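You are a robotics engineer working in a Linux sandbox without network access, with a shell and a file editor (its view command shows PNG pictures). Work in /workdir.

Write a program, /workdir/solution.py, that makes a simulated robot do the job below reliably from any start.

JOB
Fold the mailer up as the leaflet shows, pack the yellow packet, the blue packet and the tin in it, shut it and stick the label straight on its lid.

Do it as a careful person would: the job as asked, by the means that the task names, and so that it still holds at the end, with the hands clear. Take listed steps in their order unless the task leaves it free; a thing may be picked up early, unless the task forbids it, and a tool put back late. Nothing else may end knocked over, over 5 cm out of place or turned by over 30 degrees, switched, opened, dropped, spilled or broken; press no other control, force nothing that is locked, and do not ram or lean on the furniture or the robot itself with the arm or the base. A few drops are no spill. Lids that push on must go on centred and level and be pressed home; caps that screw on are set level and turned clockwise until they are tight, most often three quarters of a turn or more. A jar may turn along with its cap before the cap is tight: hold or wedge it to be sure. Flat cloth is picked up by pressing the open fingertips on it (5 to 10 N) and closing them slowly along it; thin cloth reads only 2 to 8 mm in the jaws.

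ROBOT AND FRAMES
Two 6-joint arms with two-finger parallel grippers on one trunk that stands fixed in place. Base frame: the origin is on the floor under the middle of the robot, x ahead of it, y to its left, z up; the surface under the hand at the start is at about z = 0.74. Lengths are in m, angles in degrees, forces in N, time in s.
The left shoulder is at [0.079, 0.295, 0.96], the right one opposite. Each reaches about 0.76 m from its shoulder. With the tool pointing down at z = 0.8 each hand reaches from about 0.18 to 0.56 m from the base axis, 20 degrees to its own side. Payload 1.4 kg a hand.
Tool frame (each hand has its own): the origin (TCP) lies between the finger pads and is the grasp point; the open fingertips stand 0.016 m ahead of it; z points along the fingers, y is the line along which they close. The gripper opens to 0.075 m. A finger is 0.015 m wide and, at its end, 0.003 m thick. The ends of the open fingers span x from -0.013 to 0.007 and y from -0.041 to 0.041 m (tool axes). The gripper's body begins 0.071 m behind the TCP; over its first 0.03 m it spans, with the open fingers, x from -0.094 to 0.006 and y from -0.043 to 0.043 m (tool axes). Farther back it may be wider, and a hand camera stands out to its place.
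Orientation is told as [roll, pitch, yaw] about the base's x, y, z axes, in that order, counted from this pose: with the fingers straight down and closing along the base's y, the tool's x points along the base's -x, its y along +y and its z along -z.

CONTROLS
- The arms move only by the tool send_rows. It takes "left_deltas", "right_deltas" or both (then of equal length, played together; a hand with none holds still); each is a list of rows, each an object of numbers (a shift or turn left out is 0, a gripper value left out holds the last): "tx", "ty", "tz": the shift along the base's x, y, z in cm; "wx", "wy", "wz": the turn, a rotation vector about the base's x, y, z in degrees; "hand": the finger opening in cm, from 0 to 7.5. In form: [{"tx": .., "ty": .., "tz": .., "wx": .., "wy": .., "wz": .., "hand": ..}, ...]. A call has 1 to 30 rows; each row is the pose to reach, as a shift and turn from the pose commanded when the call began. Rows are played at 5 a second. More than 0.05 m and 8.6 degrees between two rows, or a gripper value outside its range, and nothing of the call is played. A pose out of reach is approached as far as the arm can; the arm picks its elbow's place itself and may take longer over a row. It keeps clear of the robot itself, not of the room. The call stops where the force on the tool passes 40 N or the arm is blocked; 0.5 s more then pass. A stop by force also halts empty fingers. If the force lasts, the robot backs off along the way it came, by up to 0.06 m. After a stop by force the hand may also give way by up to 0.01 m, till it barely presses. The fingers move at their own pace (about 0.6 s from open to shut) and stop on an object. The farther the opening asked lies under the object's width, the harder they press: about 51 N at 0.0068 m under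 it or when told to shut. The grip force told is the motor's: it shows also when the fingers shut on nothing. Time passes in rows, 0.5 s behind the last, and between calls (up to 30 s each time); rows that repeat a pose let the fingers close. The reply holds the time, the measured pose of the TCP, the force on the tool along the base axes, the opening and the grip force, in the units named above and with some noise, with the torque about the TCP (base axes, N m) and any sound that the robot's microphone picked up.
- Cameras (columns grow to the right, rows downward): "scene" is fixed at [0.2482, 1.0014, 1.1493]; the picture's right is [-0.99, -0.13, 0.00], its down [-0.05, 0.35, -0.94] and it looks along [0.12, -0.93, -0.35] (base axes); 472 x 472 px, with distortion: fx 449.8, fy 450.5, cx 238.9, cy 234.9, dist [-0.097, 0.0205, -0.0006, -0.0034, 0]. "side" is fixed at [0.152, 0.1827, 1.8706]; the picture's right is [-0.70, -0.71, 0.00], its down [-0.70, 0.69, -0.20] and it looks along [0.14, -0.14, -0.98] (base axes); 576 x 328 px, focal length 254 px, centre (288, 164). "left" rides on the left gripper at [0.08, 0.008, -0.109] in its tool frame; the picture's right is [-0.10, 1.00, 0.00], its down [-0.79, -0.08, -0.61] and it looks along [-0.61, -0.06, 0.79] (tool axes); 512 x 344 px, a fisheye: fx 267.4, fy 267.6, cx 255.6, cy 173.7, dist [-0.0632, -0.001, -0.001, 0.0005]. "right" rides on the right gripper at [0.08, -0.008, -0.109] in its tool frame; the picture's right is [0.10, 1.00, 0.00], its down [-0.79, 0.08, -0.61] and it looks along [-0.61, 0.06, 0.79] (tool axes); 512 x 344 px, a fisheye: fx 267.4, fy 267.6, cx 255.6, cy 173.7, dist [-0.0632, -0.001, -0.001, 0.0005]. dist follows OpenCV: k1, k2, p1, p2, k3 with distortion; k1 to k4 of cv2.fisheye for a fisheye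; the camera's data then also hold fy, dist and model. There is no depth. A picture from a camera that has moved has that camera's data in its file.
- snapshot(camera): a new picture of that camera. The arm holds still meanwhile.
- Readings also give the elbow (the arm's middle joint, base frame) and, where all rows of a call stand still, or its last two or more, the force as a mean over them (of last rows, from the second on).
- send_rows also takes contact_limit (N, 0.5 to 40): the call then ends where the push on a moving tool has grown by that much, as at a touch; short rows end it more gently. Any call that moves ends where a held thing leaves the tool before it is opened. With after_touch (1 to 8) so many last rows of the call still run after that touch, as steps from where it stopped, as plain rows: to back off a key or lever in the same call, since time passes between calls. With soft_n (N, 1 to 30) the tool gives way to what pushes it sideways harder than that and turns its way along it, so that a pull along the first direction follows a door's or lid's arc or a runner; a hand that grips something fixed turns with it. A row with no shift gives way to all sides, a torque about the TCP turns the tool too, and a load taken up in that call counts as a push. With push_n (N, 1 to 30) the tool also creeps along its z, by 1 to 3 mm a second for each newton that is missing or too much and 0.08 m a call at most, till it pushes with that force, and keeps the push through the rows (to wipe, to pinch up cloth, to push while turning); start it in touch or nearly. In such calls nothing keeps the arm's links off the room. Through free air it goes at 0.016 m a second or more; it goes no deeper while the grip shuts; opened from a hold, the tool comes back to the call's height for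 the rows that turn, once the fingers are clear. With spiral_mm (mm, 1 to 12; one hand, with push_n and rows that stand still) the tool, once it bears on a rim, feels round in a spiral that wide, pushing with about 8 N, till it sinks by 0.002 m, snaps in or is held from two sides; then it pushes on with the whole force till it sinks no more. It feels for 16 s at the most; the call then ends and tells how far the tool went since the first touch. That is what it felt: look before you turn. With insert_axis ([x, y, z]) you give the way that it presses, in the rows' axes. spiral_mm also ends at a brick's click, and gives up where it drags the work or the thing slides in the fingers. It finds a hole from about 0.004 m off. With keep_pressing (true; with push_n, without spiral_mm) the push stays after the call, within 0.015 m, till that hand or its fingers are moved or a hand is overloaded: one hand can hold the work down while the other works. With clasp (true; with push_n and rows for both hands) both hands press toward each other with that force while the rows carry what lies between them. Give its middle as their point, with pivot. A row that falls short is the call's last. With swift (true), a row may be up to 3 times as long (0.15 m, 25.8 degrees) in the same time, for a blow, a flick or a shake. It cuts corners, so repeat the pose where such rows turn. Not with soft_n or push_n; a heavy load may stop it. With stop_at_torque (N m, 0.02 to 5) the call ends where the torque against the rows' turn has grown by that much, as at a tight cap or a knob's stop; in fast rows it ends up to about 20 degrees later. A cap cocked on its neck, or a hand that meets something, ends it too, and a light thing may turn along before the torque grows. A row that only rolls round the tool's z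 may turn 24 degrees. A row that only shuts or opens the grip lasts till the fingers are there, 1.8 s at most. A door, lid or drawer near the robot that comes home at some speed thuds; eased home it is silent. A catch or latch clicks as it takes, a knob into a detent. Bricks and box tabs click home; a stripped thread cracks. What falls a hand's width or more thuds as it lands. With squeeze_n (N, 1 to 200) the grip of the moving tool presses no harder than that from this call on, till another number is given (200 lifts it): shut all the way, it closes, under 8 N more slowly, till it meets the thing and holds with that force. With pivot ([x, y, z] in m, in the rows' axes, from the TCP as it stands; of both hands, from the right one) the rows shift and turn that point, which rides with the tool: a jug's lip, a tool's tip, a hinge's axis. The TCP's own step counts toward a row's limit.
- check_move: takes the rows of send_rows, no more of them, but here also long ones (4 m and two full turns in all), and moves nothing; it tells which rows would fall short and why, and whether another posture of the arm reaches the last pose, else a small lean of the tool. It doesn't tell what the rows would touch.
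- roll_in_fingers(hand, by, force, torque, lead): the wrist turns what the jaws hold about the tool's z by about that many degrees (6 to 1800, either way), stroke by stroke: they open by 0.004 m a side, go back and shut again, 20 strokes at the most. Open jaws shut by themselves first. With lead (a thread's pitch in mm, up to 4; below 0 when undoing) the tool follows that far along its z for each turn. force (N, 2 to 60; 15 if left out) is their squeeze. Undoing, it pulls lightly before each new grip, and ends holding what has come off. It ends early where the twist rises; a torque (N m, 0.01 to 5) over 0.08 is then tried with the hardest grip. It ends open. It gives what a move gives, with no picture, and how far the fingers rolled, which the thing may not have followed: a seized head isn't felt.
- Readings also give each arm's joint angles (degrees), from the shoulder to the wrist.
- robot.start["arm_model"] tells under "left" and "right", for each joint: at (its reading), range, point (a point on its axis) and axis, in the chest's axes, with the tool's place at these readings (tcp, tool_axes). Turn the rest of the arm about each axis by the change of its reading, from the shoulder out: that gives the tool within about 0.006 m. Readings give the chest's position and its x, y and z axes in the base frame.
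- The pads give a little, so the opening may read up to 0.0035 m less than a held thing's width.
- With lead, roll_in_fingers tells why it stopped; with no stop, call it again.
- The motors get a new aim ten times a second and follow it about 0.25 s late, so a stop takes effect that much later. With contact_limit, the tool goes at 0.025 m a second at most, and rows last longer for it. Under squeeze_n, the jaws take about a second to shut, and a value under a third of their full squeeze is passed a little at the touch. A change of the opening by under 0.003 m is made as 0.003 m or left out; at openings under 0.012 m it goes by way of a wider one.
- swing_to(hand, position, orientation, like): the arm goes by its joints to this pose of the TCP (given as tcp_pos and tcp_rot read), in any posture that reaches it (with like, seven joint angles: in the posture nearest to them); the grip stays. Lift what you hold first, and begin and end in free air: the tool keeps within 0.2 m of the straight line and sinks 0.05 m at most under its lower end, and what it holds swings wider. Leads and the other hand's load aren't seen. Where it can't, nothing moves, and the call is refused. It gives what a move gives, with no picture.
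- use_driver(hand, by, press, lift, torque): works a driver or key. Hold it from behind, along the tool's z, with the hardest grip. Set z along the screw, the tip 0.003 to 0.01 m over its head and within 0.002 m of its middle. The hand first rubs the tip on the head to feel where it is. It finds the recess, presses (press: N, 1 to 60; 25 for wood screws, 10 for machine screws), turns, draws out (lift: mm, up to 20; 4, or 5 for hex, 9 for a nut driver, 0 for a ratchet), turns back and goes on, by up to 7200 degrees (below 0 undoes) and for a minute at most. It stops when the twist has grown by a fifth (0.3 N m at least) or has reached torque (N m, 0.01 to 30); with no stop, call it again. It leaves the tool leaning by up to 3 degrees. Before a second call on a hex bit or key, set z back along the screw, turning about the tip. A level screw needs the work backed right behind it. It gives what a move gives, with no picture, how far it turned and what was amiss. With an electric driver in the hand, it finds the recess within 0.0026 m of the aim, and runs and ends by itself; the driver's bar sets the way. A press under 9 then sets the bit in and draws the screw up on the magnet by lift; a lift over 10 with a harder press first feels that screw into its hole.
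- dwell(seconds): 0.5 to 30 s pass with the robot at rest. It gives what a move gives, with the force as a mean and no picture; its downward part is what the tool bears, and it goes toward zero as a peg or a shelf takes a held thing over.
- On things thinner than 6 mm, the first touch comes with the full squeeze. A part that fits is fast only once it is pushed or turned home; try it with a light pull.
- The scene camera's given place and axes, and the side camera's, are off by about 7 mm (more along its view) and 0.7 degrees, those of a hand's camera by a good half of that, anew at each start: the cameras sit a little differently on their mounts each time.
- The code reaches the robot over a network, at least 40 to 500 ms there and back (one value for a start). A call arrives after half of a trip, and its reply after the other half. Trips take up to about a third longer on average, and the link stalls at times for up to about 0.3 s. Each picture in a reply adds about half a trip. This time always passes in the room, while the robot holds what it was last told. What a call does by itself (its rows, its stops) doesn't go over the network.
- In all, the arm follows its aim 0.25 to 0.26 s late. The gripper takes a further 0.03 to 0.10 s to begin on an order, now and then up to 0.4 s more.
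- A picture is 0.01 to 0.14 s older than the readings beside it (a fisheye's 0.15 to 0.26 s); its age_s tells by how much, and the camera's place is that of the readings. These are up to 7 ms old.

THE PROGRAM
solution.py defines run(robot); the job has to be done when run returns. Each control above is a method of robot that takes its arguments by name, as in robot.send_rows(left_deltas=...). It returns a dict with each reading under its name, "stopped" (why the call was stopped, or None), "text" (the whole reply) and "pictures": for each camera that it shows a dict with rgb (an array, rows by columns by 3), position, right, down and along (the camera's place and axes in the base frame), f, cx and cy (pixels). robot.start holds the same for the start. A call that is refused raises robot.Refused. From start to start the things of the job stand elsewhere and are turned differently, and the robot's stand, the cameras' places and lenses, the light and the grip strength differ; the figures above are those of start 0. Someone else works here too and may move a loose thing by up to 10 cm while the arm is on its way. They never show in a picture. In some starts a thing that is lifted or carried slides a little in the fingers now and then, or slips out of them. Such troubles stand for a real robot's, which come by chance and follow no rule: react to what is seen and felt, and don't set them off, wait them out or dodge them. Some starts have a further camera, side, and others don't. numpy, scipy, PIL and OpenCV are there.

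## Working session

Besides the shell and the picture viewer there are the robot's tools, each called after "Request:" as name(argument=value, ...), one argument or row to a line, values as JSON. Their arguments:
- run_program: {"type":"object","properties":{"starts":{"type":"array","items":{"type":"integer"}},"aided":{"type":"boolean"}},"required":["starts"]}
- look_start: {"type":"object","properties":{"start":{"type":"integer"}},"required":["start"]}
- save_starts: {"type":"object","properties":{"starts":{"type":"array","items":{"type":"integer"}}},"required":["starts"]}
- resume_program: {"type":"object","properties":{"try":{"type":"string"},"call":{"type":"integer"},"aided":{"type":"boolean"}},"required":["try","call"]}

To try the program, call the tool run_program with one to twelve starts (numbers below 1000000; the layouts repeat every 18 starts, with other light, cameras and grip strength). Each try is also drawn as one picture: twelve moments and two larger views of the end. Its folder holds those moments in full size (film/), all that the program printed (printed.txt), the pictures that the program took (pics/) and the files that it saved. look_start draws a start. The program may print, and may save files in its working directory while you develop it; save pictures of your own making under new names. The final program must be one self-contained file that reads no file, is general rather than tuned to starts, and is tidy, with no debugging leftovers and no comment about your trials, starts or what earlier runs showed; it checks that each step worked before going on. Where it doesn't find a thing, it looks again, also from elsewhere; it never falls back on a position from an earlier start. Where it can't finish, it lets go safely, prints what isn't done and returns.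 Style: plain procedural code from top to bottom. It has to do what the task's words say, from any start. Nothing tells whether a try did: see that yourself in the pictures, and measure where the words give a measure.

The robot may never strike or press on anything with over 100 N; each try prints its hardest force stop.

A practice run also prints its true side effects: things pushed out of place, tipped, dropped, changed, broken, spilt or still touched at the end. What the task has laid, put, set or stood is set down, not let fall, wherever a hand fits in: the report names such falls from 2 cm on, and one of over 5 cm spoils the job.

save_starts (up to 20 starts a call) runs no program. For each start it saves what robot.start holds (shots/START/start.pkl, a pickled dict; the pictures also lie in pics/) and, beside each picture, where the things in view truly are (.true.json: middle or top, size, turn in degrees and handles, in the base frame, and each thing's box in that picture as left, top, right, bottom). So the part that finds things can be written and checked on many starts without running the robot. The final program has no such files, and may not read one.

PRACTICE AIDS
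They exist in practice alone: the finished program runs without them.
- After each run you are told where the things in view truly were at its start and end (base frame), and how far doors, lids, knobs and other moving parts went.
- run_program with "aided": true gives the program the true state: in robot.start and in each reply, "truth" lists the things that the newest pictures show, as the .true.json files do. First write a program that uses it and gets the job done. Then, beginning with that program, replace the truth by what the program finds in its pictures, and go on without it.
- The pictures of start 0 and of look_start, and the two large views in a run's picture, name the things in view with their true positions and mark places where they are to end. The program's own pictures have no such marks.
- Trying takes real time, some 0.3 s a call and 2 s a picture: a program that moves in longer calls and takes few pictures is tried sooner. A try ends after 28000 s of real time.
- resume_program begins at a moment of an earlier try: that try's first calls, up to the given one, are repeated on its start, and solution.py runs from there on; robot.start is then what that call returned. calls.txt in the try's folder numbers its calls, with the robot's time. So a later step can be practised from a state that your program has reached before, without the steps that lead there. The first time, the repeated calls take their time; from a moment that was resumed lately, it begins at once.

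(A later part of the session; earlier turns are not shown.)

Request:
resume_program(
  try="080_start189",
  call=535,
  aided=true,
)

```text
start 189: the program ran to its end; ended at 1097 s after 20 calls; force stops 0; side effects: none; picture: runs/083_start189/film.png
truly, at the start (base frame, m): mailer middle [0.433, 0.127, 0.741], turned 149.0 degrees; packet middle [0.364, 0.468, 0.748], turned 77.0 degrees; mailer inside top [0.431, 0.124, 0.743], turned 149.0 degrees; packet middle [0.577, 0.328, 0.748], turned 157.0 degrees; tin middle [0.524, 0.553, 0.748], turned 32.0 degrees; label middle [0.372, -0.199, 0.815], turned -118.0 degrees; mailer right lid wing middle [0.25, 0.029, 0.741], turned to -0.0 degrees (shut 90.0, open 0.0); mailer lid middle [0.341, -0.027, 0.741], turned to -0.0 degrees (shut 90.0, open 0.0); mailer tuck flap middle [0.297, -0.1, 0.741], turned to -0.0 degrees (shut 90.0, open 0.0); mailer right back ear middle [0.292, 0.108, 0.741], turned to -0.0 degrees (shut 90.0, open 0.0); mailer back wall middle [0.386, 0.049, 0.741], turned to -0.0 degrees (shut 90.0, open 0.0); mailer right inner wall middle [0.256, 0.233, 0.741], turned to -0.0 degrees (shut 90.0, open 0.0); mailer left lid wing middle [0.432, -0.081, 0.741], turned to 0.0 degrees (shut 90.0, open 0.0); mailer right wall top middle [0.289, 0.213, 0.741], turned to -0.0 degrees (shut 90.0, open 0.0); mailer right outer wall middle [0.324, 0.193, 0.741], turned to -0.0 degrees (shut 90.0, open 0.0); mailer right front ear middle [0.383, 0.261, 0.741], turned to -0.0 degrees (shut 90.0, open 0.0)
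truly, at the end (base frame, m): mailer middle [0.412, 0.082, 0.741], turned -86.0 degrees; tin middle [0.41, 0.086, 0.783], turned -86.0 degrees; label middle [0.372, -0.199, 0.815], turned -118.0 degrees; mailer right wall top middle [0.418, -0.005, 0.815], turned to 89.0 degrees (shut 90.0, open 0.0); mailer right outer wall middle [0.418, -0.009, 0.778], turned to 89.6 degrees (shut 90.0, open 0.0); mailer left wall top middle [0.407, 0.17, 0.815], turned to 88.0 degrees (shut 90.0, open 0.0); mailer right inner wall middle [0.417, -0.002, 0.779], turned to 90.4 degrees (shut 90.0, open 0.0); mailer lid middle [0.412, 0.082, 0.812], turned to 91.5 degrees (shut 90.0, open 0.0); label feeder middle [0.406, -0.217, 0.777], turned -118.0 degrees; mailer left lid wing middle [0.41, 0.159, 0.785], turned to 95.5 degrees (shut 90.0, open 0.0); mailer left inner wall middle [0.407, 0.166, 0.779], turned to 91.5 degrees (shut 90.0, open 0.0); mailer left outer wall middle [0.407, 0.173, 0.778], turned to 89.6 degrees (shut 90.0, open 0.0); mailer front wall middle [0.358, 0.079, 0.778], turned to 89.3 degrees (shut 90.0, open 0.0); mailer tuck flap middle [0.361, 0.079, 0.777], turned to 88.2 degrees (shut 90.0, open 0.0); mailer back wall middle [0.465, 0.085, 0.778], turned to 91.0 degrees (shut 90.0, open 0.0)
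truly, parts that move: mailer right lid wing turns from 90 (shut) to 0 (open) degrees: -0 at the start, -0 to 96.1 on the way, 95.9 at the end; mailer lid turns from 90 (shut) to 0 (open) degrees: -0 at the start, -3 to 91.5 on the way, 91.5 at the end; mailer tuck flap turns from 90 (shut) to 0 (open) degrees: -0 at the start, -0 to 114.5 on the way, 88.2 at the end; mailer right back ear turns from 90 (shut) to 0 (open) degrees: -0 at the start, -0 to -0 on the way, -0 at the end; mailer back wall turns from 90 (shut) to 0 (open) degrees: -0 at the start, -0 to 91.1 on the way, 91 at the end; mailer right inner wall turns from 90 (shut) to 0 (open) degrees: -0 at the start, -0 to 90.4 on the way, 90.4 at the end; mailer left lid wing turns from 90 (shut) to 0 (open) degrees: 0 at the start, 0 to 95.8 on the way, 95.5 at the end; mailer right wall top turns from 90 (shut) to 0 (open) degrees: -0 at the start, -0 to 89.3 on the way, 89 at the end
```

```bash
cd /workdir; cat runs/083_start189/log.txt | cut -c1-120
```

```text
over l t1068 -10,29,150 e 0,-10,1 F 0,-1,2 w67.7 tf=114 lid=8 llw=96 rlw=96 |422 80 741 -88 t0
shut 5 l t1070 -12,13,144 e -2,-10,-5 F 0,2,1 w50.2 tf=114 lid=19 llw=96 rlw=96 |424 82 742 -88 t0
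shut 22 l t1072 -13,4,142 e -3,-1,-3 F -0,1,2 w44.2 tf=114 lid=25 llw=96 rlw=96 |420 82 741 -88 t0
LOC 49 t1072 share 0.84 doubt 1.9 moved -7,3,-3 err 1.3,-0.6,0.2 t0 lid 23(1)/25 tuck 114(1)/114
shut 40 l t1076 -13,-13,123 e -3,0,-2 F 1,2,2 w44.0 tf=114 lid=42 llw=96 rlw=96 |420 82 741 -88 t0
shut 52 l t1078 -13,-22,110 e -3,1,-1 F 1,2,1 w44.0 tf=114 lid=53 llw=96 rlw=96 |420 82 741 -88 t0
shut 65 l t1080 -13,-26,97 e -3,4,3 F -1,-0,4 w44.2 tf=113 lid=62 llw=96 rlw=96 |420 82 741 -88 t0
shut 66 l t1082 -13,-27,99 e -3,7,1 F -1,-1,1 w43.9 tf=107 lid=64 llw=96 rlw=96 |420 82 741 -88 t0
shut 70 l t1084 -12,-31,98 e -2,6,-0 F -0,-0,2 w43.9 tf=105 lid=69 llw=96 rlw=96 |419 82 741 -88 t0
shut 80 l t1087 -13,-50,82 e -3,6,-1 F 1,2,2 w71.6 tf=98 lid=80 llw=96 rlw=96 |412 82 741 -87 t0
pressed l t1090 -14,-51,71 e -4,6,0 F -0,-1,8 w71.6 tf=88 lid=92 llw=96 rlw=96 |411 82 741 -86 t0
LOC 50 t1096 share 0.83 doubt 1.5 moved -5,-4,-0 err 3.5,0.6,0.7 t0 lid 89(1)/92
```

```bash
cd /workdir
grep -n "see tin\|hook\|^picked" runs/080_start175/log.txt | cut -c1-100 | head -24; for s in 177 189; do sed -n '/CK clear_goods/,/CK turn_blank/p' runs/080_start$s/log.txt | grep "stroke\|slipped\|^LOC\|^clasped\|^landed" | cut -c1-150 | sed 's/share.*moved/mv/' | head -32; done
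```

```text
3:see tin [ 0.647  0.393 52.224] err 2,-8,0.6
5:see tin [ 0.653  0.397 52.595] err -4,-6,1.0
11:picked l t149 -318,288,4 e -2,-1,-2 F -0,-0,0 w44.5  |481 46 741 -42 t0
13:see tin [ 0.637  0.398 53.653] err 4,-19,2.1
18:picked l t174 -356,177,3 e -1,-2,-2 F -0,-0,0 w44.5  |481 46 741 -42 t0
21:#DBG hook tin 32
22:see tin [ 0.73   0.407 45.   ] err -3,-6,-0.6
23:#DBG hook tin 32
24:see tin [ 0.65   0.399 45.   ] err -7,-4,-0.6
25:#DBG hook tin 32
26:see tin [ 0.56   0.384 45.   ] err 2,-5,-0.6
28:see tin [ 0.563  0.39  45.69 ] err -5,-7,0.1
30:picked l t255 -185,310,3 e -2,-0,-2 F -0,-0,1 w45.2  |481 46 741 -42 t0
32:see tin [ 0.487  0.501 59.744] err -4,-7,0.1
167:see tin [ 0.487  0.503 59.859] err -7,-4,-0.3
170:picked l t720 -404,122,4 e -1,-3,-2 F 0,-0,1 w45.2 lid=-23 |409 94 741 -82 t0
177:picked l t757 -431,47,3 e -0,-2,-2 F -0,0,1 w44.5 lid=-23 |410 95 741 -82 t0
183:picked l t794 -457,-37,4 e -0,-3,-2 F -0,0,0 w44.5 lid=-23 |410 95 741 -82 t0
237:hooked t991 w74.9 near -2,-31.5,5.1 far 41,23 lab [ 0.  4. 11.] -112.0 0 [ 0. 22.]
#DBG stroke [   0.501    0.022 -129.983] [  0.418   0.061 -29.996] {'left': ((-137.5, 86, 0), -1), 'right': ((137.5, 86, 180), 1)}
LOC 1 t236 mv 2,2,0 err 1.7,1.9,0.1 t0 
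landed l t240 -136,81,4 e 1,-4,-1 F 0,-2,5 w16.2  |491 23 741 -130 t0
landed r t240 143,84,0 e 5,-1,-2 F -0,-0,5 w16.2  |491 23 741 -130 t0
clasped l t242 -128,83,5 e 1,-2,-1 F -3,1,2 w15.8  |491 23 741 -130 t0
clasped r t242 129,84,1 e -0,-1,-2 F 4,-0,3 w16.5  |491 23 741 -130 t0
LOC 2 t263 mv -1,2,-4 err 0.3,1.1,-0.2 t0 
#DBG stroke [  0.417   0.064 -34.155] [0.444 0.055 5.   ] {'left': ((-42, 297.5, 270), -1), 'right': ((-42, -126, 90), 1)}
LOC 3 t270 mv -4,1,0 err -3.2,1.6,-0.1 t0 
landed l t274 -49,296,2 e -6,-2,-2 F -2,-2,4 w16.2  |406 63 742 -34 t0
landed r t274 -43,-130,2 e -0,-4,0 F 0,-1,6 w16.2  |406 63 742 -34 t0
clasped l t275 -48,287,2 e -5,-3,-2 F 0,3,3 w16.2  |406 63 742 -34 t0
clasped r t275 -43,-120,3 e -0,-2,1 F 0,-3,2 w16.5  |406 63 742 -34 t0
LOC 4 t286 mv 7,1,-28 err -2.6,0.2,-0.2 t0 
#DBG slipped
#DBG stroke [  0.451   0.057 -23.171] [0.444 0.055 5.   ] {'left': ((42, 297.5, 270), -1), 'right': ((42, -126, 90), 1)}
LOC 5 t291 mv 3,0,-0 err 0.6,0.5,-0.3 t0 
landed l t295 36,294,3 e -6,-4,-2 F -2,0,5 w16.2  |443 57 742 -23 t0
landed r t295 39,-131,2 e -2,-5,-1 F -1,-1,4 w16.2  |443 57 742 -23 t0
clasped l t297 37,289,3 e -5,-1,-2 F 0,3,3 w15.8  |443 57 742 -23 t0
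clasped r t297 39,-119,2 e -2,-1,-1 F -1,-4,4 w16.5  |443 57 742 -23 t0
LOC 6 t307 mv -6,3,-3 err -0.1,0.8,-0.6 t0 
#DBG stroke [  0.436   0.138 150.49 ] [  0.471   0.192 135.941] {'left': ((-42, -126, 90), -1), 'right': ((-42, 297.5, 270), -1)}
LOC 1 t220 mv 2,1,0 err 2.3,1.1,0.0 t0 
landed l t225 -38,-124,6 e 4,2,2 F 3,1,5 w15.6  |433 127 741 149 t0
landed r t225 -40,304,0 e 3,6,-2 F -0,1,6 w15.5  |433 127 741 149 t0
clasped l t226 -39,-118,6 e 2,0,2 F 1,-3,3 w15.6  |433 126 742 149 t0
clasped r t226 -40,290,0 e 3,1,-2 F 0,2,3 w15.8  |433 126 742 149 t0
LOC 2 t237 mv -5,4,4 err -0.7,-0.9,-0.5 t0 
#DBG stroke [  0.472   0.186 140.027] [ 0.465  0.123 33.934] {'left': ((137.5, 86, 180), -1), 'right': ((-137.5, 86, 0), 1)}
LOC 3 t244 mv 0,0,0 err -0.6,-0.7,-0.4 t0 
landed l t249 141,89,2 e 4,2,0 F 1,0,6 w15.6  |470 174 742 139 t0
landed r t249 -137,92,5 e 0,5,-0 F 1,4,6 w15.6  |470 174 742 139 t0
clasped l t251 131,87,3 e 1,0,1 F 5,0,4 w15.8  |471 175 742 139 t0
clasped r t251 -126,89,5 e 3,3,0 F -2,-0,2 w15.6  |471 175 742 139 t0
LOC 4 t270 mv 9,3,13 err 0.3,1.2,0.4 t0 
#DBG stroke [ 0.471  0.13  46.928] [ 0.455  0.117 18.976] {'left': ((137.5, 86, 180), -1), 'right': ((-137.5, 86, 0), -1)}
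LOC 5 t282 mv 0,1,0 err 0.6,2.5,0.5 t0 
landed l t287 137,91,5 e -0,4,1 F -1,1,5 w15.6  |469 117 741 45 t0
landed r t287 -141,85,3 e -3,-0,1 F -0,-0,6 w15.5  |469 117 741 45 t0
clasped l t289 128,89,5 e -2,2,2 F 3,-0,3 w15.5  |469 116 741 45 t0
clasped r t289 -131,84,4 e -1,-1,1 F -3,0,4 w15.8  |469 116 741 45 t0
LOC 6 t298 mv 4,-2,15 err -0.1,2.6,-0.4 t0 
#DBG slipped
#DBG stroke [ 0.46   0.117 34.114] [0.444 0.115 5.   ] {'left': ((42, 297.5, 270), -1), 'right': ((42, -126, 90), 1)}
LOC 7 t308 mv 3,-0,-0 err 3.1,2.2,-0.7 t0 
landed l t313 39,300,3 e -2,3,1 F -0,0,6 w15.6  |458 103 742 33 t0
landed r t313 41,-128,5 e -1,-2,0 F -0,0,4 w15.6  |458 103 742 33 t0
clasped l t315 40,290,4 e -1,0,1 F -0,3,3 w15.8  |458 102 742 33 t0
clasped r t315 41,-118,6 e -0,-1,1 F -1,-4,4 w15.6  |458 102 742 33 t0
LOC 8 t323 mv -3,-5,3 err 1.4,0.6,-0.5 t0 
#DBG stroke [ 0.449  0.111 17.945] [0.444 0.115 5.   ] {'left': ((137.5, 86, 180), 1), 'right': ((-137.5, 86, 0), -1)}
LOC 9 t335 mv -3,3,0 err -1.1,3.1,-0.2 t0 
landed l t340 136,87,5 e -2,2,1 F -1,0,5 w15.6  |445 99 742 17 t0
```

```bash
cd /workdir; wc -l src/*.py; cat tools/build.py; cat tools/ed.py
```

```text
   404 src/a_base.py
   207 src/b_blank.py
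    43 src/c_model.py
   284 src/c_see.py
   325 src/c_table.py
   420 src/d_fold.py
   113 src/dbg.py
   249 src/e_lid.py
   138 src/f_label.py
    35 src/g_run.py
  2218 total
#!/usr/bin/env python3
"""build.py [ckpt.pkl] : src/[a-z]_*.py + dbg + exp.py -> solution.py"""
import sys,glob,base64,zlib,pickle
s=''.join(open(f).read() for f in sorted(glob.glob('/workdir/src/?_*.py')))+open('/workdir/src/dbg.py').read()
if len(sys.argv)>1:
    b=open(sys.argv[1],'rb').read(); s+=f'\nCKPT={base64.b64encode(zlib.compress(b))!r}\n'; print('resume at call',pickle.loads(b)['calls'])
s+='\n'+open('/workdir/exp.py').read()
open('/workdir/solution.py','w').write(s); compile(s,'solution.py','exec')
def sub(p,pairs):
    p='/workdir/'+p; s=open(p).read()
    for a,b in pairs:
        if isinstance(a,tuple):
            i=s.index(a[0]); j=s.index(a[1],i) if a[1] else len(s); s=s[:i]+b+s[j:]
        else:
            assert s.count(a)>=1,a; s=s.replace(a,b)
    open(p,'w').write(s)
```

```bash
cd /workdir; cat src/a_base.py
```

```text
"""Fold a roll-end mailer, pack it, shut it and label it with two arms."""
import re
from contextlib import suppress
from itertools import product

import cv2
import numpy as np
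from scipy.ndimage import map_coordinates
from scipy.optimize import least_squares
from scipy.spatial.transform import Rotation

HANDS = ("left", "right")
SIDE = {"left": -1, "right": 1}
OTHER = {"left": "right", "right": "left"}
TABLE = 0.74
UP = np.array([0.0, 0.0, 1.0])
OPEN = 75
S = {}  # everything that the program knows about the robot and the scene


class Failed(Exception):
    """A step could not be done."""


def repeat(step, trouble, *arguments, times=3):
    """Do a step until it tells that it has worked."""
    for _ in range(times):
        if step(*arguments):
            return
        print("#DBG again", trouble, arguments)
    raise Failed(trouble)


# ---------------------------------------------------------------- geometry

def sind(a):
    return np.sin(np.radians(a))


def cosd(a):
    return np.cos(np.radians(a))


def wrap(a):
    return (a + 180) % 360 - 180


def unit(v):
    v = np.asarray(v, float)
    return v / np.linalg.norm(v)


def cross(a, b):
    return np.array([a[1] * b[2] - a[2] * b[1], a[2] * b[0] - a[0] * b[2], a[0] * b[1] - a[1] * b[0]])


def rot(v):
    return cv2.Rodrigues(np.asarray(v, float))[0]


def rotvec(R):
    return Rotation.from_matrix(R).as_rotvec()


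def turn(axis, degrees):
    return rot(np.asarray(axis, float) * np.radians(degrees))


def pose(R=np.eye(3), p=(0, 0, 0)):
    T = np.eye(4)
    T[:3, :3], T[:3, 3] = R, p
    return T


def inv(T):
    return pose(T[:3, :3].T, -T[:3, :3].T @ T[:3, 3])


def apply(T, P):
    return np.asarray(P, float) @ T[:3, :3].T + T[:3, 3]


def nudge(x):
    return pose(rot(x[:3]), x[3:6])


def shifted(T, d):
    return pose(T[:3, :3], T[:3, 3] + d)


def on_table(x, y, yaw):
    return pose(turn(UP, yaw), (x, y, TABLE))


def flat(T):
    return np.array([T[0, 3], T[1, 3], np.degrees(np.arctan2(T[1, 0], T[0, 0]))])


def axes(z, x):
    """The rotation whose third axis is z and whose first lies nearest to x."""
    z = unit(z)
    x = unit(np.asarray(x, float) - z * (np.asarray(x, float) @ z))
    return np.stack([x, cross(z, x), z], 1)


def lean(heading, tilt, roll=0):
    """A tool that points down, tilted toward the heading; unrolled, its camera is on the underside."""
    return turn(UP, heading) @ turn((0, 1, 0), -tilt) @ np.diag([-1.0, 1, -1]) @ turn(UP, roll)


def tool(point, R, tip=(0, 0, 16)):
    """The pose with rotation R that has a point of the tool at the given point (both in mm)."""
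    return pose(R, (np.asarray(point, float) - R @ tip) / 1000)


def between(A, B, s):
    return pose(rot(rotvec(B[:3, :3] @ A[:3, :3].T) * s) @ A[:3, :3], A[:3, 3] + (B[:3, 3] - A[:3, 3]) * s)


def gap(A, B):
    """Distance (m) and angle (degrees) between two poses."""
    c = (np.trace(B[:3, :3] @ A[:3, :3].T) - 1) / 2
    return np.linalg.norm(B[:3, 3] - A[:3, 3]), np.degrees(np.arccos(np.clip(c, -1, 1)))


# ---------------------------------------------------------------- arm kinematics

LIMITS = np.radians([[-148, 173], [-88, 118], [2, 175], [-88, 88], [2, 178], [-118, 118]])
UPPER, FORE, WRIST, BEND = 0.264, 0.2522, 0.074, np.radians(-13.76)
TCP = np.array([0.044, 0, 0.1663])


def shoulder(hand):
    return np.array([0.06, -0.3 * SIDE[hand], 0.96])


def chain(hand, q):
    """Shoulder, elbow, wrist and hand joint, the axis of the last but one joint, and the tool's pose."""
    sg = SIDE[hand]
    out = np.array([np.cos(q[0]), sg * np.sin(q[0]), 0])
    lean = np.array([q[1], q[1] + q[2] + BEND, q[1] + q[2] + q[3], q[1] + q[2] + q[3] - np.pi / 2])
    d = np.outer(np.sin(lean), out) + np.outer(np.cos(lean), UP)
    points = shoulder(hand) + np.cumsum([0.02 * out, UPPER * d[0], FORE * d[1], WRIST * d[2]], 0)
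    R = rot(-sg * d[3] * (q[4] - np.pi / 2)) @ np.stack([-d[3], cross(UP, out), d[2]], 1) @ rot(UP * sg * q[5])
    return points, d[3], pose(R, points[3] + R @ TCP)


def fk(hand, q):
    return chain(hand, q)[2]


def jacobian(hand, q, point):
    """Rows: how each joint moves a point that rides with the tool (first three) and turns the tool."""
    points, swing, T = chain(hand, q)
    sg = SIDE[hand]
    level = np.array([-sg * np.sin(q[0]), np.cos(q[0]), 0])
    spins = np.array([sg * UP, level, level, level, -sg * swing, sg * T[:3, 2]])
    return np.c_[np.cross(spins, point - np.vstack([shoulder(hand), points, points[3]])), spins]


def ik(hand, T):
    """Joint angles for a tool pose, and the degrees left to the nearest limit."""
    sg, R = SIDE[hand], T[:3, :3]
    w = T[:3, 3] - R @ TCP - shoulder(hand)
    heading = np.arctan2(w[1], w[0])
    out = np.array([np.cos(heading), np.sin(heading), 0])
    left = cross(UP, out)
    lean = np.arctan2(R[:, 2] @ out, R[2, 2]) % (2 * np.pi)
    u = np.sin(lean) * out + np.cos(lean) * UP
    a = np.sin(lean) * UP - np.cos(lean) * out
    swing = np.arctan2(R[:, 2] @ left, R[:, 2] @ u)
    roll = np.arctan2(R[:, 0] @ (np.cos(swing) * left - np.sin(swing) * u), -R[:, 0] @ a)
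    w = w - WRIST * u - 0.02 * out
    c = (w @ w - UPPER ** 2 - FORE ** 2) / (2 * UPPER * FORE)
    knee = np.arccos(np.clip(c, -1, 1))
    first = np.arctan2(w @ out, w[2]) - np.arctan2(FORE * np.sin(knee), UPPER + FORE * np.cos(knee))
    q = np.array([sg * heading, first, knee - BEND, lean - first - knee + BEND, np.pi / 2 - sg * swing, sg * roll])
    stretch = knee - 0.3 if c < 1 else 0.7 - c
    return q, np.degrees(min((q - LIMITS[:, 0]).min(), (LIMITS[:, 1] - q).min(), stretch))


BALLS = np.array([(-12, 0, -22, 22), (-20, 0, -72, 44), (-66, 0, -72, 44), (-44, 0, -140, 36), (30, 0, -117, 18), (82, 0, -116, 28)]) / 1000


def balls(hand, T):
    """Centres and radii of balls that cover the hand and its arm."""
    (base, elbow, wrist, joint), swing, _ = chain(hand, ik(hand, T)[0])
    arm = np.vstack([np.linspace(elbow, wrist, 5), joint, joint + 0.06 * swing])
    return np.vstack([apply(T, BALLS[:, :3]), arm]), np.r_[BALLS[:, 3], [0.04] * len(arm)]


def from_block(points, middle, half):
    return np.linalg.norm(np.maximum(abs(points - middle) - half, 0), axis=1)


def can_reach(hand, T, margin=8):
    """Whether the pose is within the joints' range and clear of the robot's stand, the table and the label feeder."""
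    if spare(hand, T) < margin:
        return False
    centres, radii = balls(hand, T)
    stand = from_block(centres, (0, 0, 0.865), (0.145, 0.45, 0.03)) - 0.025
    feeder = from_block(apply(inv(S["feeder"]), centres), (0, 0.038, -0.04), (0.06, 0.059, 0.04)) - 0.002
    stand = np.minimum(stand, from_block(centres, shoulder(hand) - 0.04 * UP, (0, 0, 0.04)) - 0.065)
    return min((stand - radii).min(), (feeder - radii).min(), (centres[:, 2] - TABLE - radii)[1:].min() - 0.008) > 0


def apart(left, right):
    (a, r), (b, s) = balls("left", left), balls("right", right)
    return (np.linalg.norm(a[:, None] - b, axis=2) - r[:, None] - s).min()


def radial(hand, point):
    """Distance and heading of a point from the hand's shoulder."""
    x, y = np.asarray(point)[:2] - shoulder(hand)[:2]
    return np.hypot(x, y), np.degrees(np.arctan2(y, x))


# ---------------------------------------------------------------- moving

STIFFNESS = np.array([80.0, 80, 80, 10, 10, 10])  # N m per radian
LAG = np.radians([0.2, 0.33, 0.25, 0.25, 0.28, 0.18])  # by which friction keeps each joint behind its aim


def read_pose(hand):
    reply = S["reply"]
    R = Rotation.from_euler("xyz", reply[hand + "_tcp_rot"], degrees=True).as_matrix()
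    return pose(R @ np.diag([-1.0, 1, -1]), reply[hand + "_tcp_pos"])


def true_pose(hand, T=None):
    """The tool's pose with the calibrated joint offsets taken into account."""
    return fk(hand, ik(hand, read_pose(hand) if T is None else T)[0] + S["offset"][hand])


def spare(hand, T):
    q, margin = ik(hand, T)
    q = q - S["offset"][hand]
    return min(margin + 3, np.degrees(min((q - LIMITS[:, 0]).min(), (LIMITS[:, 1] - q).min())))


def force(hand):
    return np.array(S["reply"].get(hand + "_mean force", S["reply"][hand + "_ft_force"]))


def width(hand):
    return S["reply"][hand + "_grip_width"] * 1000


def start_up(robot):
    S.clear()
    S.update(robot=robot, reply=robot.start, white={}, clicks=0, angles=dict.fromkeys(HINGES, 0), goods={}, packed=[], feeder=np.eye(4))
    S["offset"] = {h: np.zeros(6) for h in HANDS}
    S["mount"] = {h: np.zeros(6) for h in HANDS}
    S["slack"] = {h: np.zeros(6) for h in HANDS}
    S["push"] = {h: np.zeros(3) for h in HANDS}
    S["tip"] = {h: np.array([0, 0, 0.016]) for h in HANDS}
    S["grip"] = {h: OPEN for h in HANDS}
    S["sent"] = {h: read_pose(h) for h in HANDS}
    S["aim"] = dict(S["sent"])
    for name, picture in robot.start["pictures"].items():
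        S["white"][name] = white_point(picture["rgb"])


def send(commands, options):
    """Play commanded poses and finger openings as rows. Gives the row at which they ended early, else 0."""
    calls = {}
    for hand, poses in commands.items():
        base, rows = S["sent"][hand], []
        for T, opening in poses:
            values = [*((T[:3, 3] - base[:3, 3]) * 100), *np.degrees(rotvec(T[:3, :3] @ base[:3, :3].T)), opening / 10]
            rows.append(dict(zip(("tx", "ty", "tz", "wx", "wy", "wz", "hand"), map(float, values))))
        calls[hand + "_deltas"] = rows
    reply = S["reply"] = S["robot"].send_rows(**calls, **options)
    S["clicks"] += len(re.findall("click", "".join(re.findall("heard:.*", reply["text"]))))
    short = {hand: text for hand in HANDS for key, text in reply.items() if key.startswith(hand + " hand out of reach")}
    ended = reply["stopped"] or "".join(short.values())
    row = int(re.search(r"row (\d+)", ended + " row 1")[1]) if ended else 0
    if ended: print("#DBG stop", list(short), ended)  #DBG
    for hand in HANDS:
        if reply["stopped"] or hand in short:
            S["sent"][hand], S["aim"][hand], S["push"][hand] = read_pose(hand), true_pose(hand), np.zeros(3)
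        elif hand in commands:
            S["sent"][hand] = commands[hand][row - 1][0]
            S["aim"][hand] = true_pose(hand) if row else S["aim"][hand]
    return row


def command(hand, T, push):
    """The pose to ask for so that the tool comes to T and presses there with the force `push`."""
    q = ik(hand, T)[0]
    bend = jacobian(hand, q, apply(T, S["tip"][hand]))[:, :3] @ push / STIFFNESS
    return fk(hand, q - S["offset"][hand] + LAG * S["slack"][hand] + bend)


def move(paths, grips=None, step=0.035, twist=7.0, rest=2, patience=8, **options):
    """Lead the hands side by side through their waypoints: a true tool pose, or (pose, force to press with[, opening])."""
    S["grip"].update(grips or {})
    resting = {hand: [(S["aim"][hand], S["push"][hand])] for hand in HANDS}
    rows = {hand: [(S["aim"][hand], S["push"][hand], S["grip"][hand])] for hand in paths}
    for i in range(max(map(len, paths.values()))):
        legs, count = {}, 1
        for hand, path in paths.items():
            end = path[min(i, len(path) - 1)]
            end = end if isinstance(end, tuple) else (end, np.zeros(3))
            A, f, v, B, g, w = legs[hand] = (*rows[hand][-1], *end, rows[hand][-1][2])[:6]
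            d, a = gap(A, B)
            far, round_ = gap(command(hand, A, f), command(hand, B, g))
            count = max(count, int(np.ceil(max(d / step, a / twist, far / 0.04, round_ / 7.2, np.linalg.norm(g - f) / 3, abs(w - v) / 9) - 1e-3)))
        for hand, (A, f, v, B, g, w) in legs.items():
            rows[hand] += [(between(A, B, s), f + (g - f) * s, v + (w - v) * s) for s in np.arange(1, count + 1) / count]
    commands = {}
    dbg_rows(rows)  #DBG
    for hand, poses in rows.items():
        before, commands[hand] = ik(hand, poses[0][0])[0], []
        for T, push, opening in poses[1:]:
            q = ik(hand, T)[0]
            S["slack"][hand] = np.clip(S["slack"][hand] + (q - before) / (0.5 * LAG), -1, 1)
            commands[hand].append((command(hand, T, push), opening))
            before = q
        commands[hand] += commands[hand][-1:] * rest
        S["aim"][hand], S["push"][hand], S["grip"][hand] = poses[-1]
    for i in range(0, len(commands[hand]), 30):
        row = send({h: c[i:i + 30] for h, c in commands.items()}, options)
        stop = S["reply"]["stopped"]
        if row and (stop or i + row < len(rows[hand]) - 1):
            patience -= 3 if stop and "left the tool" not in stop else 1
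            if patience < 0:
                raise Failed("an arm cannot go on: " + (stop or "its way is out of reach"))
            remaining = {h: poses[min(i + row + (not stop), len(poses) - 1):] for h, poses in rows.items()}
            return move(resting | remaining, {h: poses[0][2] for h, poses in remaining.items()}, step, twist, rest, patience, **options)
        if row:
            return


def go(hand, path, grip=None, **options):
    path = path if isinstance(path, list) else [path]
    move({hand: path}, None if grip is None else {hand: grip}, **options)


def joint_path(hand, A, B):
    """Poses on the way from A to B when all joints turn evenly."""
    a, b = ik(hand, A)[0], ik(hand, B)[0]
    count = int(np.degrees(abs(b - a).max()) / 5) + 1
    return [fk(hand, a + (b - a) * (i + 1) / count) for i in range(count)]


# ---------------------------------------------------------------- cameras

def nominal_mount(hand):
    sg = SIDE[hand]
    return pose(axes((-0.609, 0.0597 * sg, 0.791), (0.0975 * sg, 0.9952, 0)), (0.08, -0.008 * sg, -0.1093))


def white_point(rgb):
    pixels = rgb[::3, ::3].reshape(-1, 3).astype(float) + 1
    tint = pixels / pixels.mean(1, keepdims=True)
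    grey = (np.ptp(tint, axis=1) < 0.25) & (pixels.mean(1) > 70)
    return np.median(tint[grey], 0) if grey.sum() > 100 else np.ones(3)


def view_of(name, picture):
    """A picture with its colours balanced and its camera's best known pose."""
    view = dict(picture, name=name)
    view["pose"] = pose(axes(picture["along"], picture["right"]), picture["position"])
    if name in HANDS:
        view["joints"] = ik(name, view["pose"] @ inv(nominal_mount(name)))[0]
        view["pose"] = camera_pose(name, view["joints"], S["offset"][name], S["mount"][name])
    colour = cv2.GaussianBlur(picture["rgb"].astype(np.float32), (0, 0), 0.7) / S["white"][name].astype(np.float32)
    view["light"] = colour.mean(2)
    view["tint"] = colour / (view["light"][..., None] + 6)
    red, green, blue = view["tint"].transpose(2, 0, 1)
    view["pink"] = red - green - 2.5 * np.maximum(green - blue - 0.08, 0)
    return view


def camera_pose(hand, q, offset, mount):
    return fk(hand, q + offset) @ nominal_mount(hand) @ nudge(mount)


def look(name):
    return view_of(name, S["robot"].snapshot(camera=name)["pictures"][name])


def project(view, P, T=None):
    """Pixels of base-frame points; T stands in for the camera's pose."""
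    T = view["pose"] if T is None else T
    x, y, z = np.moveaxis((np.asarray(P) - T[:3, 3]) @ T[:3, :3], -1, 0)
    if view.get("model") == "fisheye":
        r = np.hypot(x, y) + 1e-12
        t = np.minimum(np.arctan2(r, z), 1.7)
        scale = t * np.polyval([*view["dist"][::-1], 1], t * t) / r
        u, v = x * scale, y * scale
    else:
        u, v = np.clip(x / np.maximum(z, 1e-6), -1.5, 1.5), np.clip(y / np.maximum(z, 1e-6), -1.5, 1.5)
        if "dist" in view:
            k1, k2, p1, p2, k3 = view["dist"]
            r2 = u * u + v * v
            scale = np.polyval([k3, k2, k1, 1], r2)
            u, v = u * scale + 2 * p1 * u * v + p2 * (r2 + 2 * u * u), v * scale + p1 * (r2 + 2 * v * v) + 2 * p2 * u * v
    return np.stack([view["f"] * u + view["cx"], view.get("fy", view["f"]) * v + view["cy"]], -1)


def sample(image, pixels, outside=0.0):
    return map_coordinates(image, [pixels[..., 1], pixels[..., 0]], order=1, cval=outside)
```

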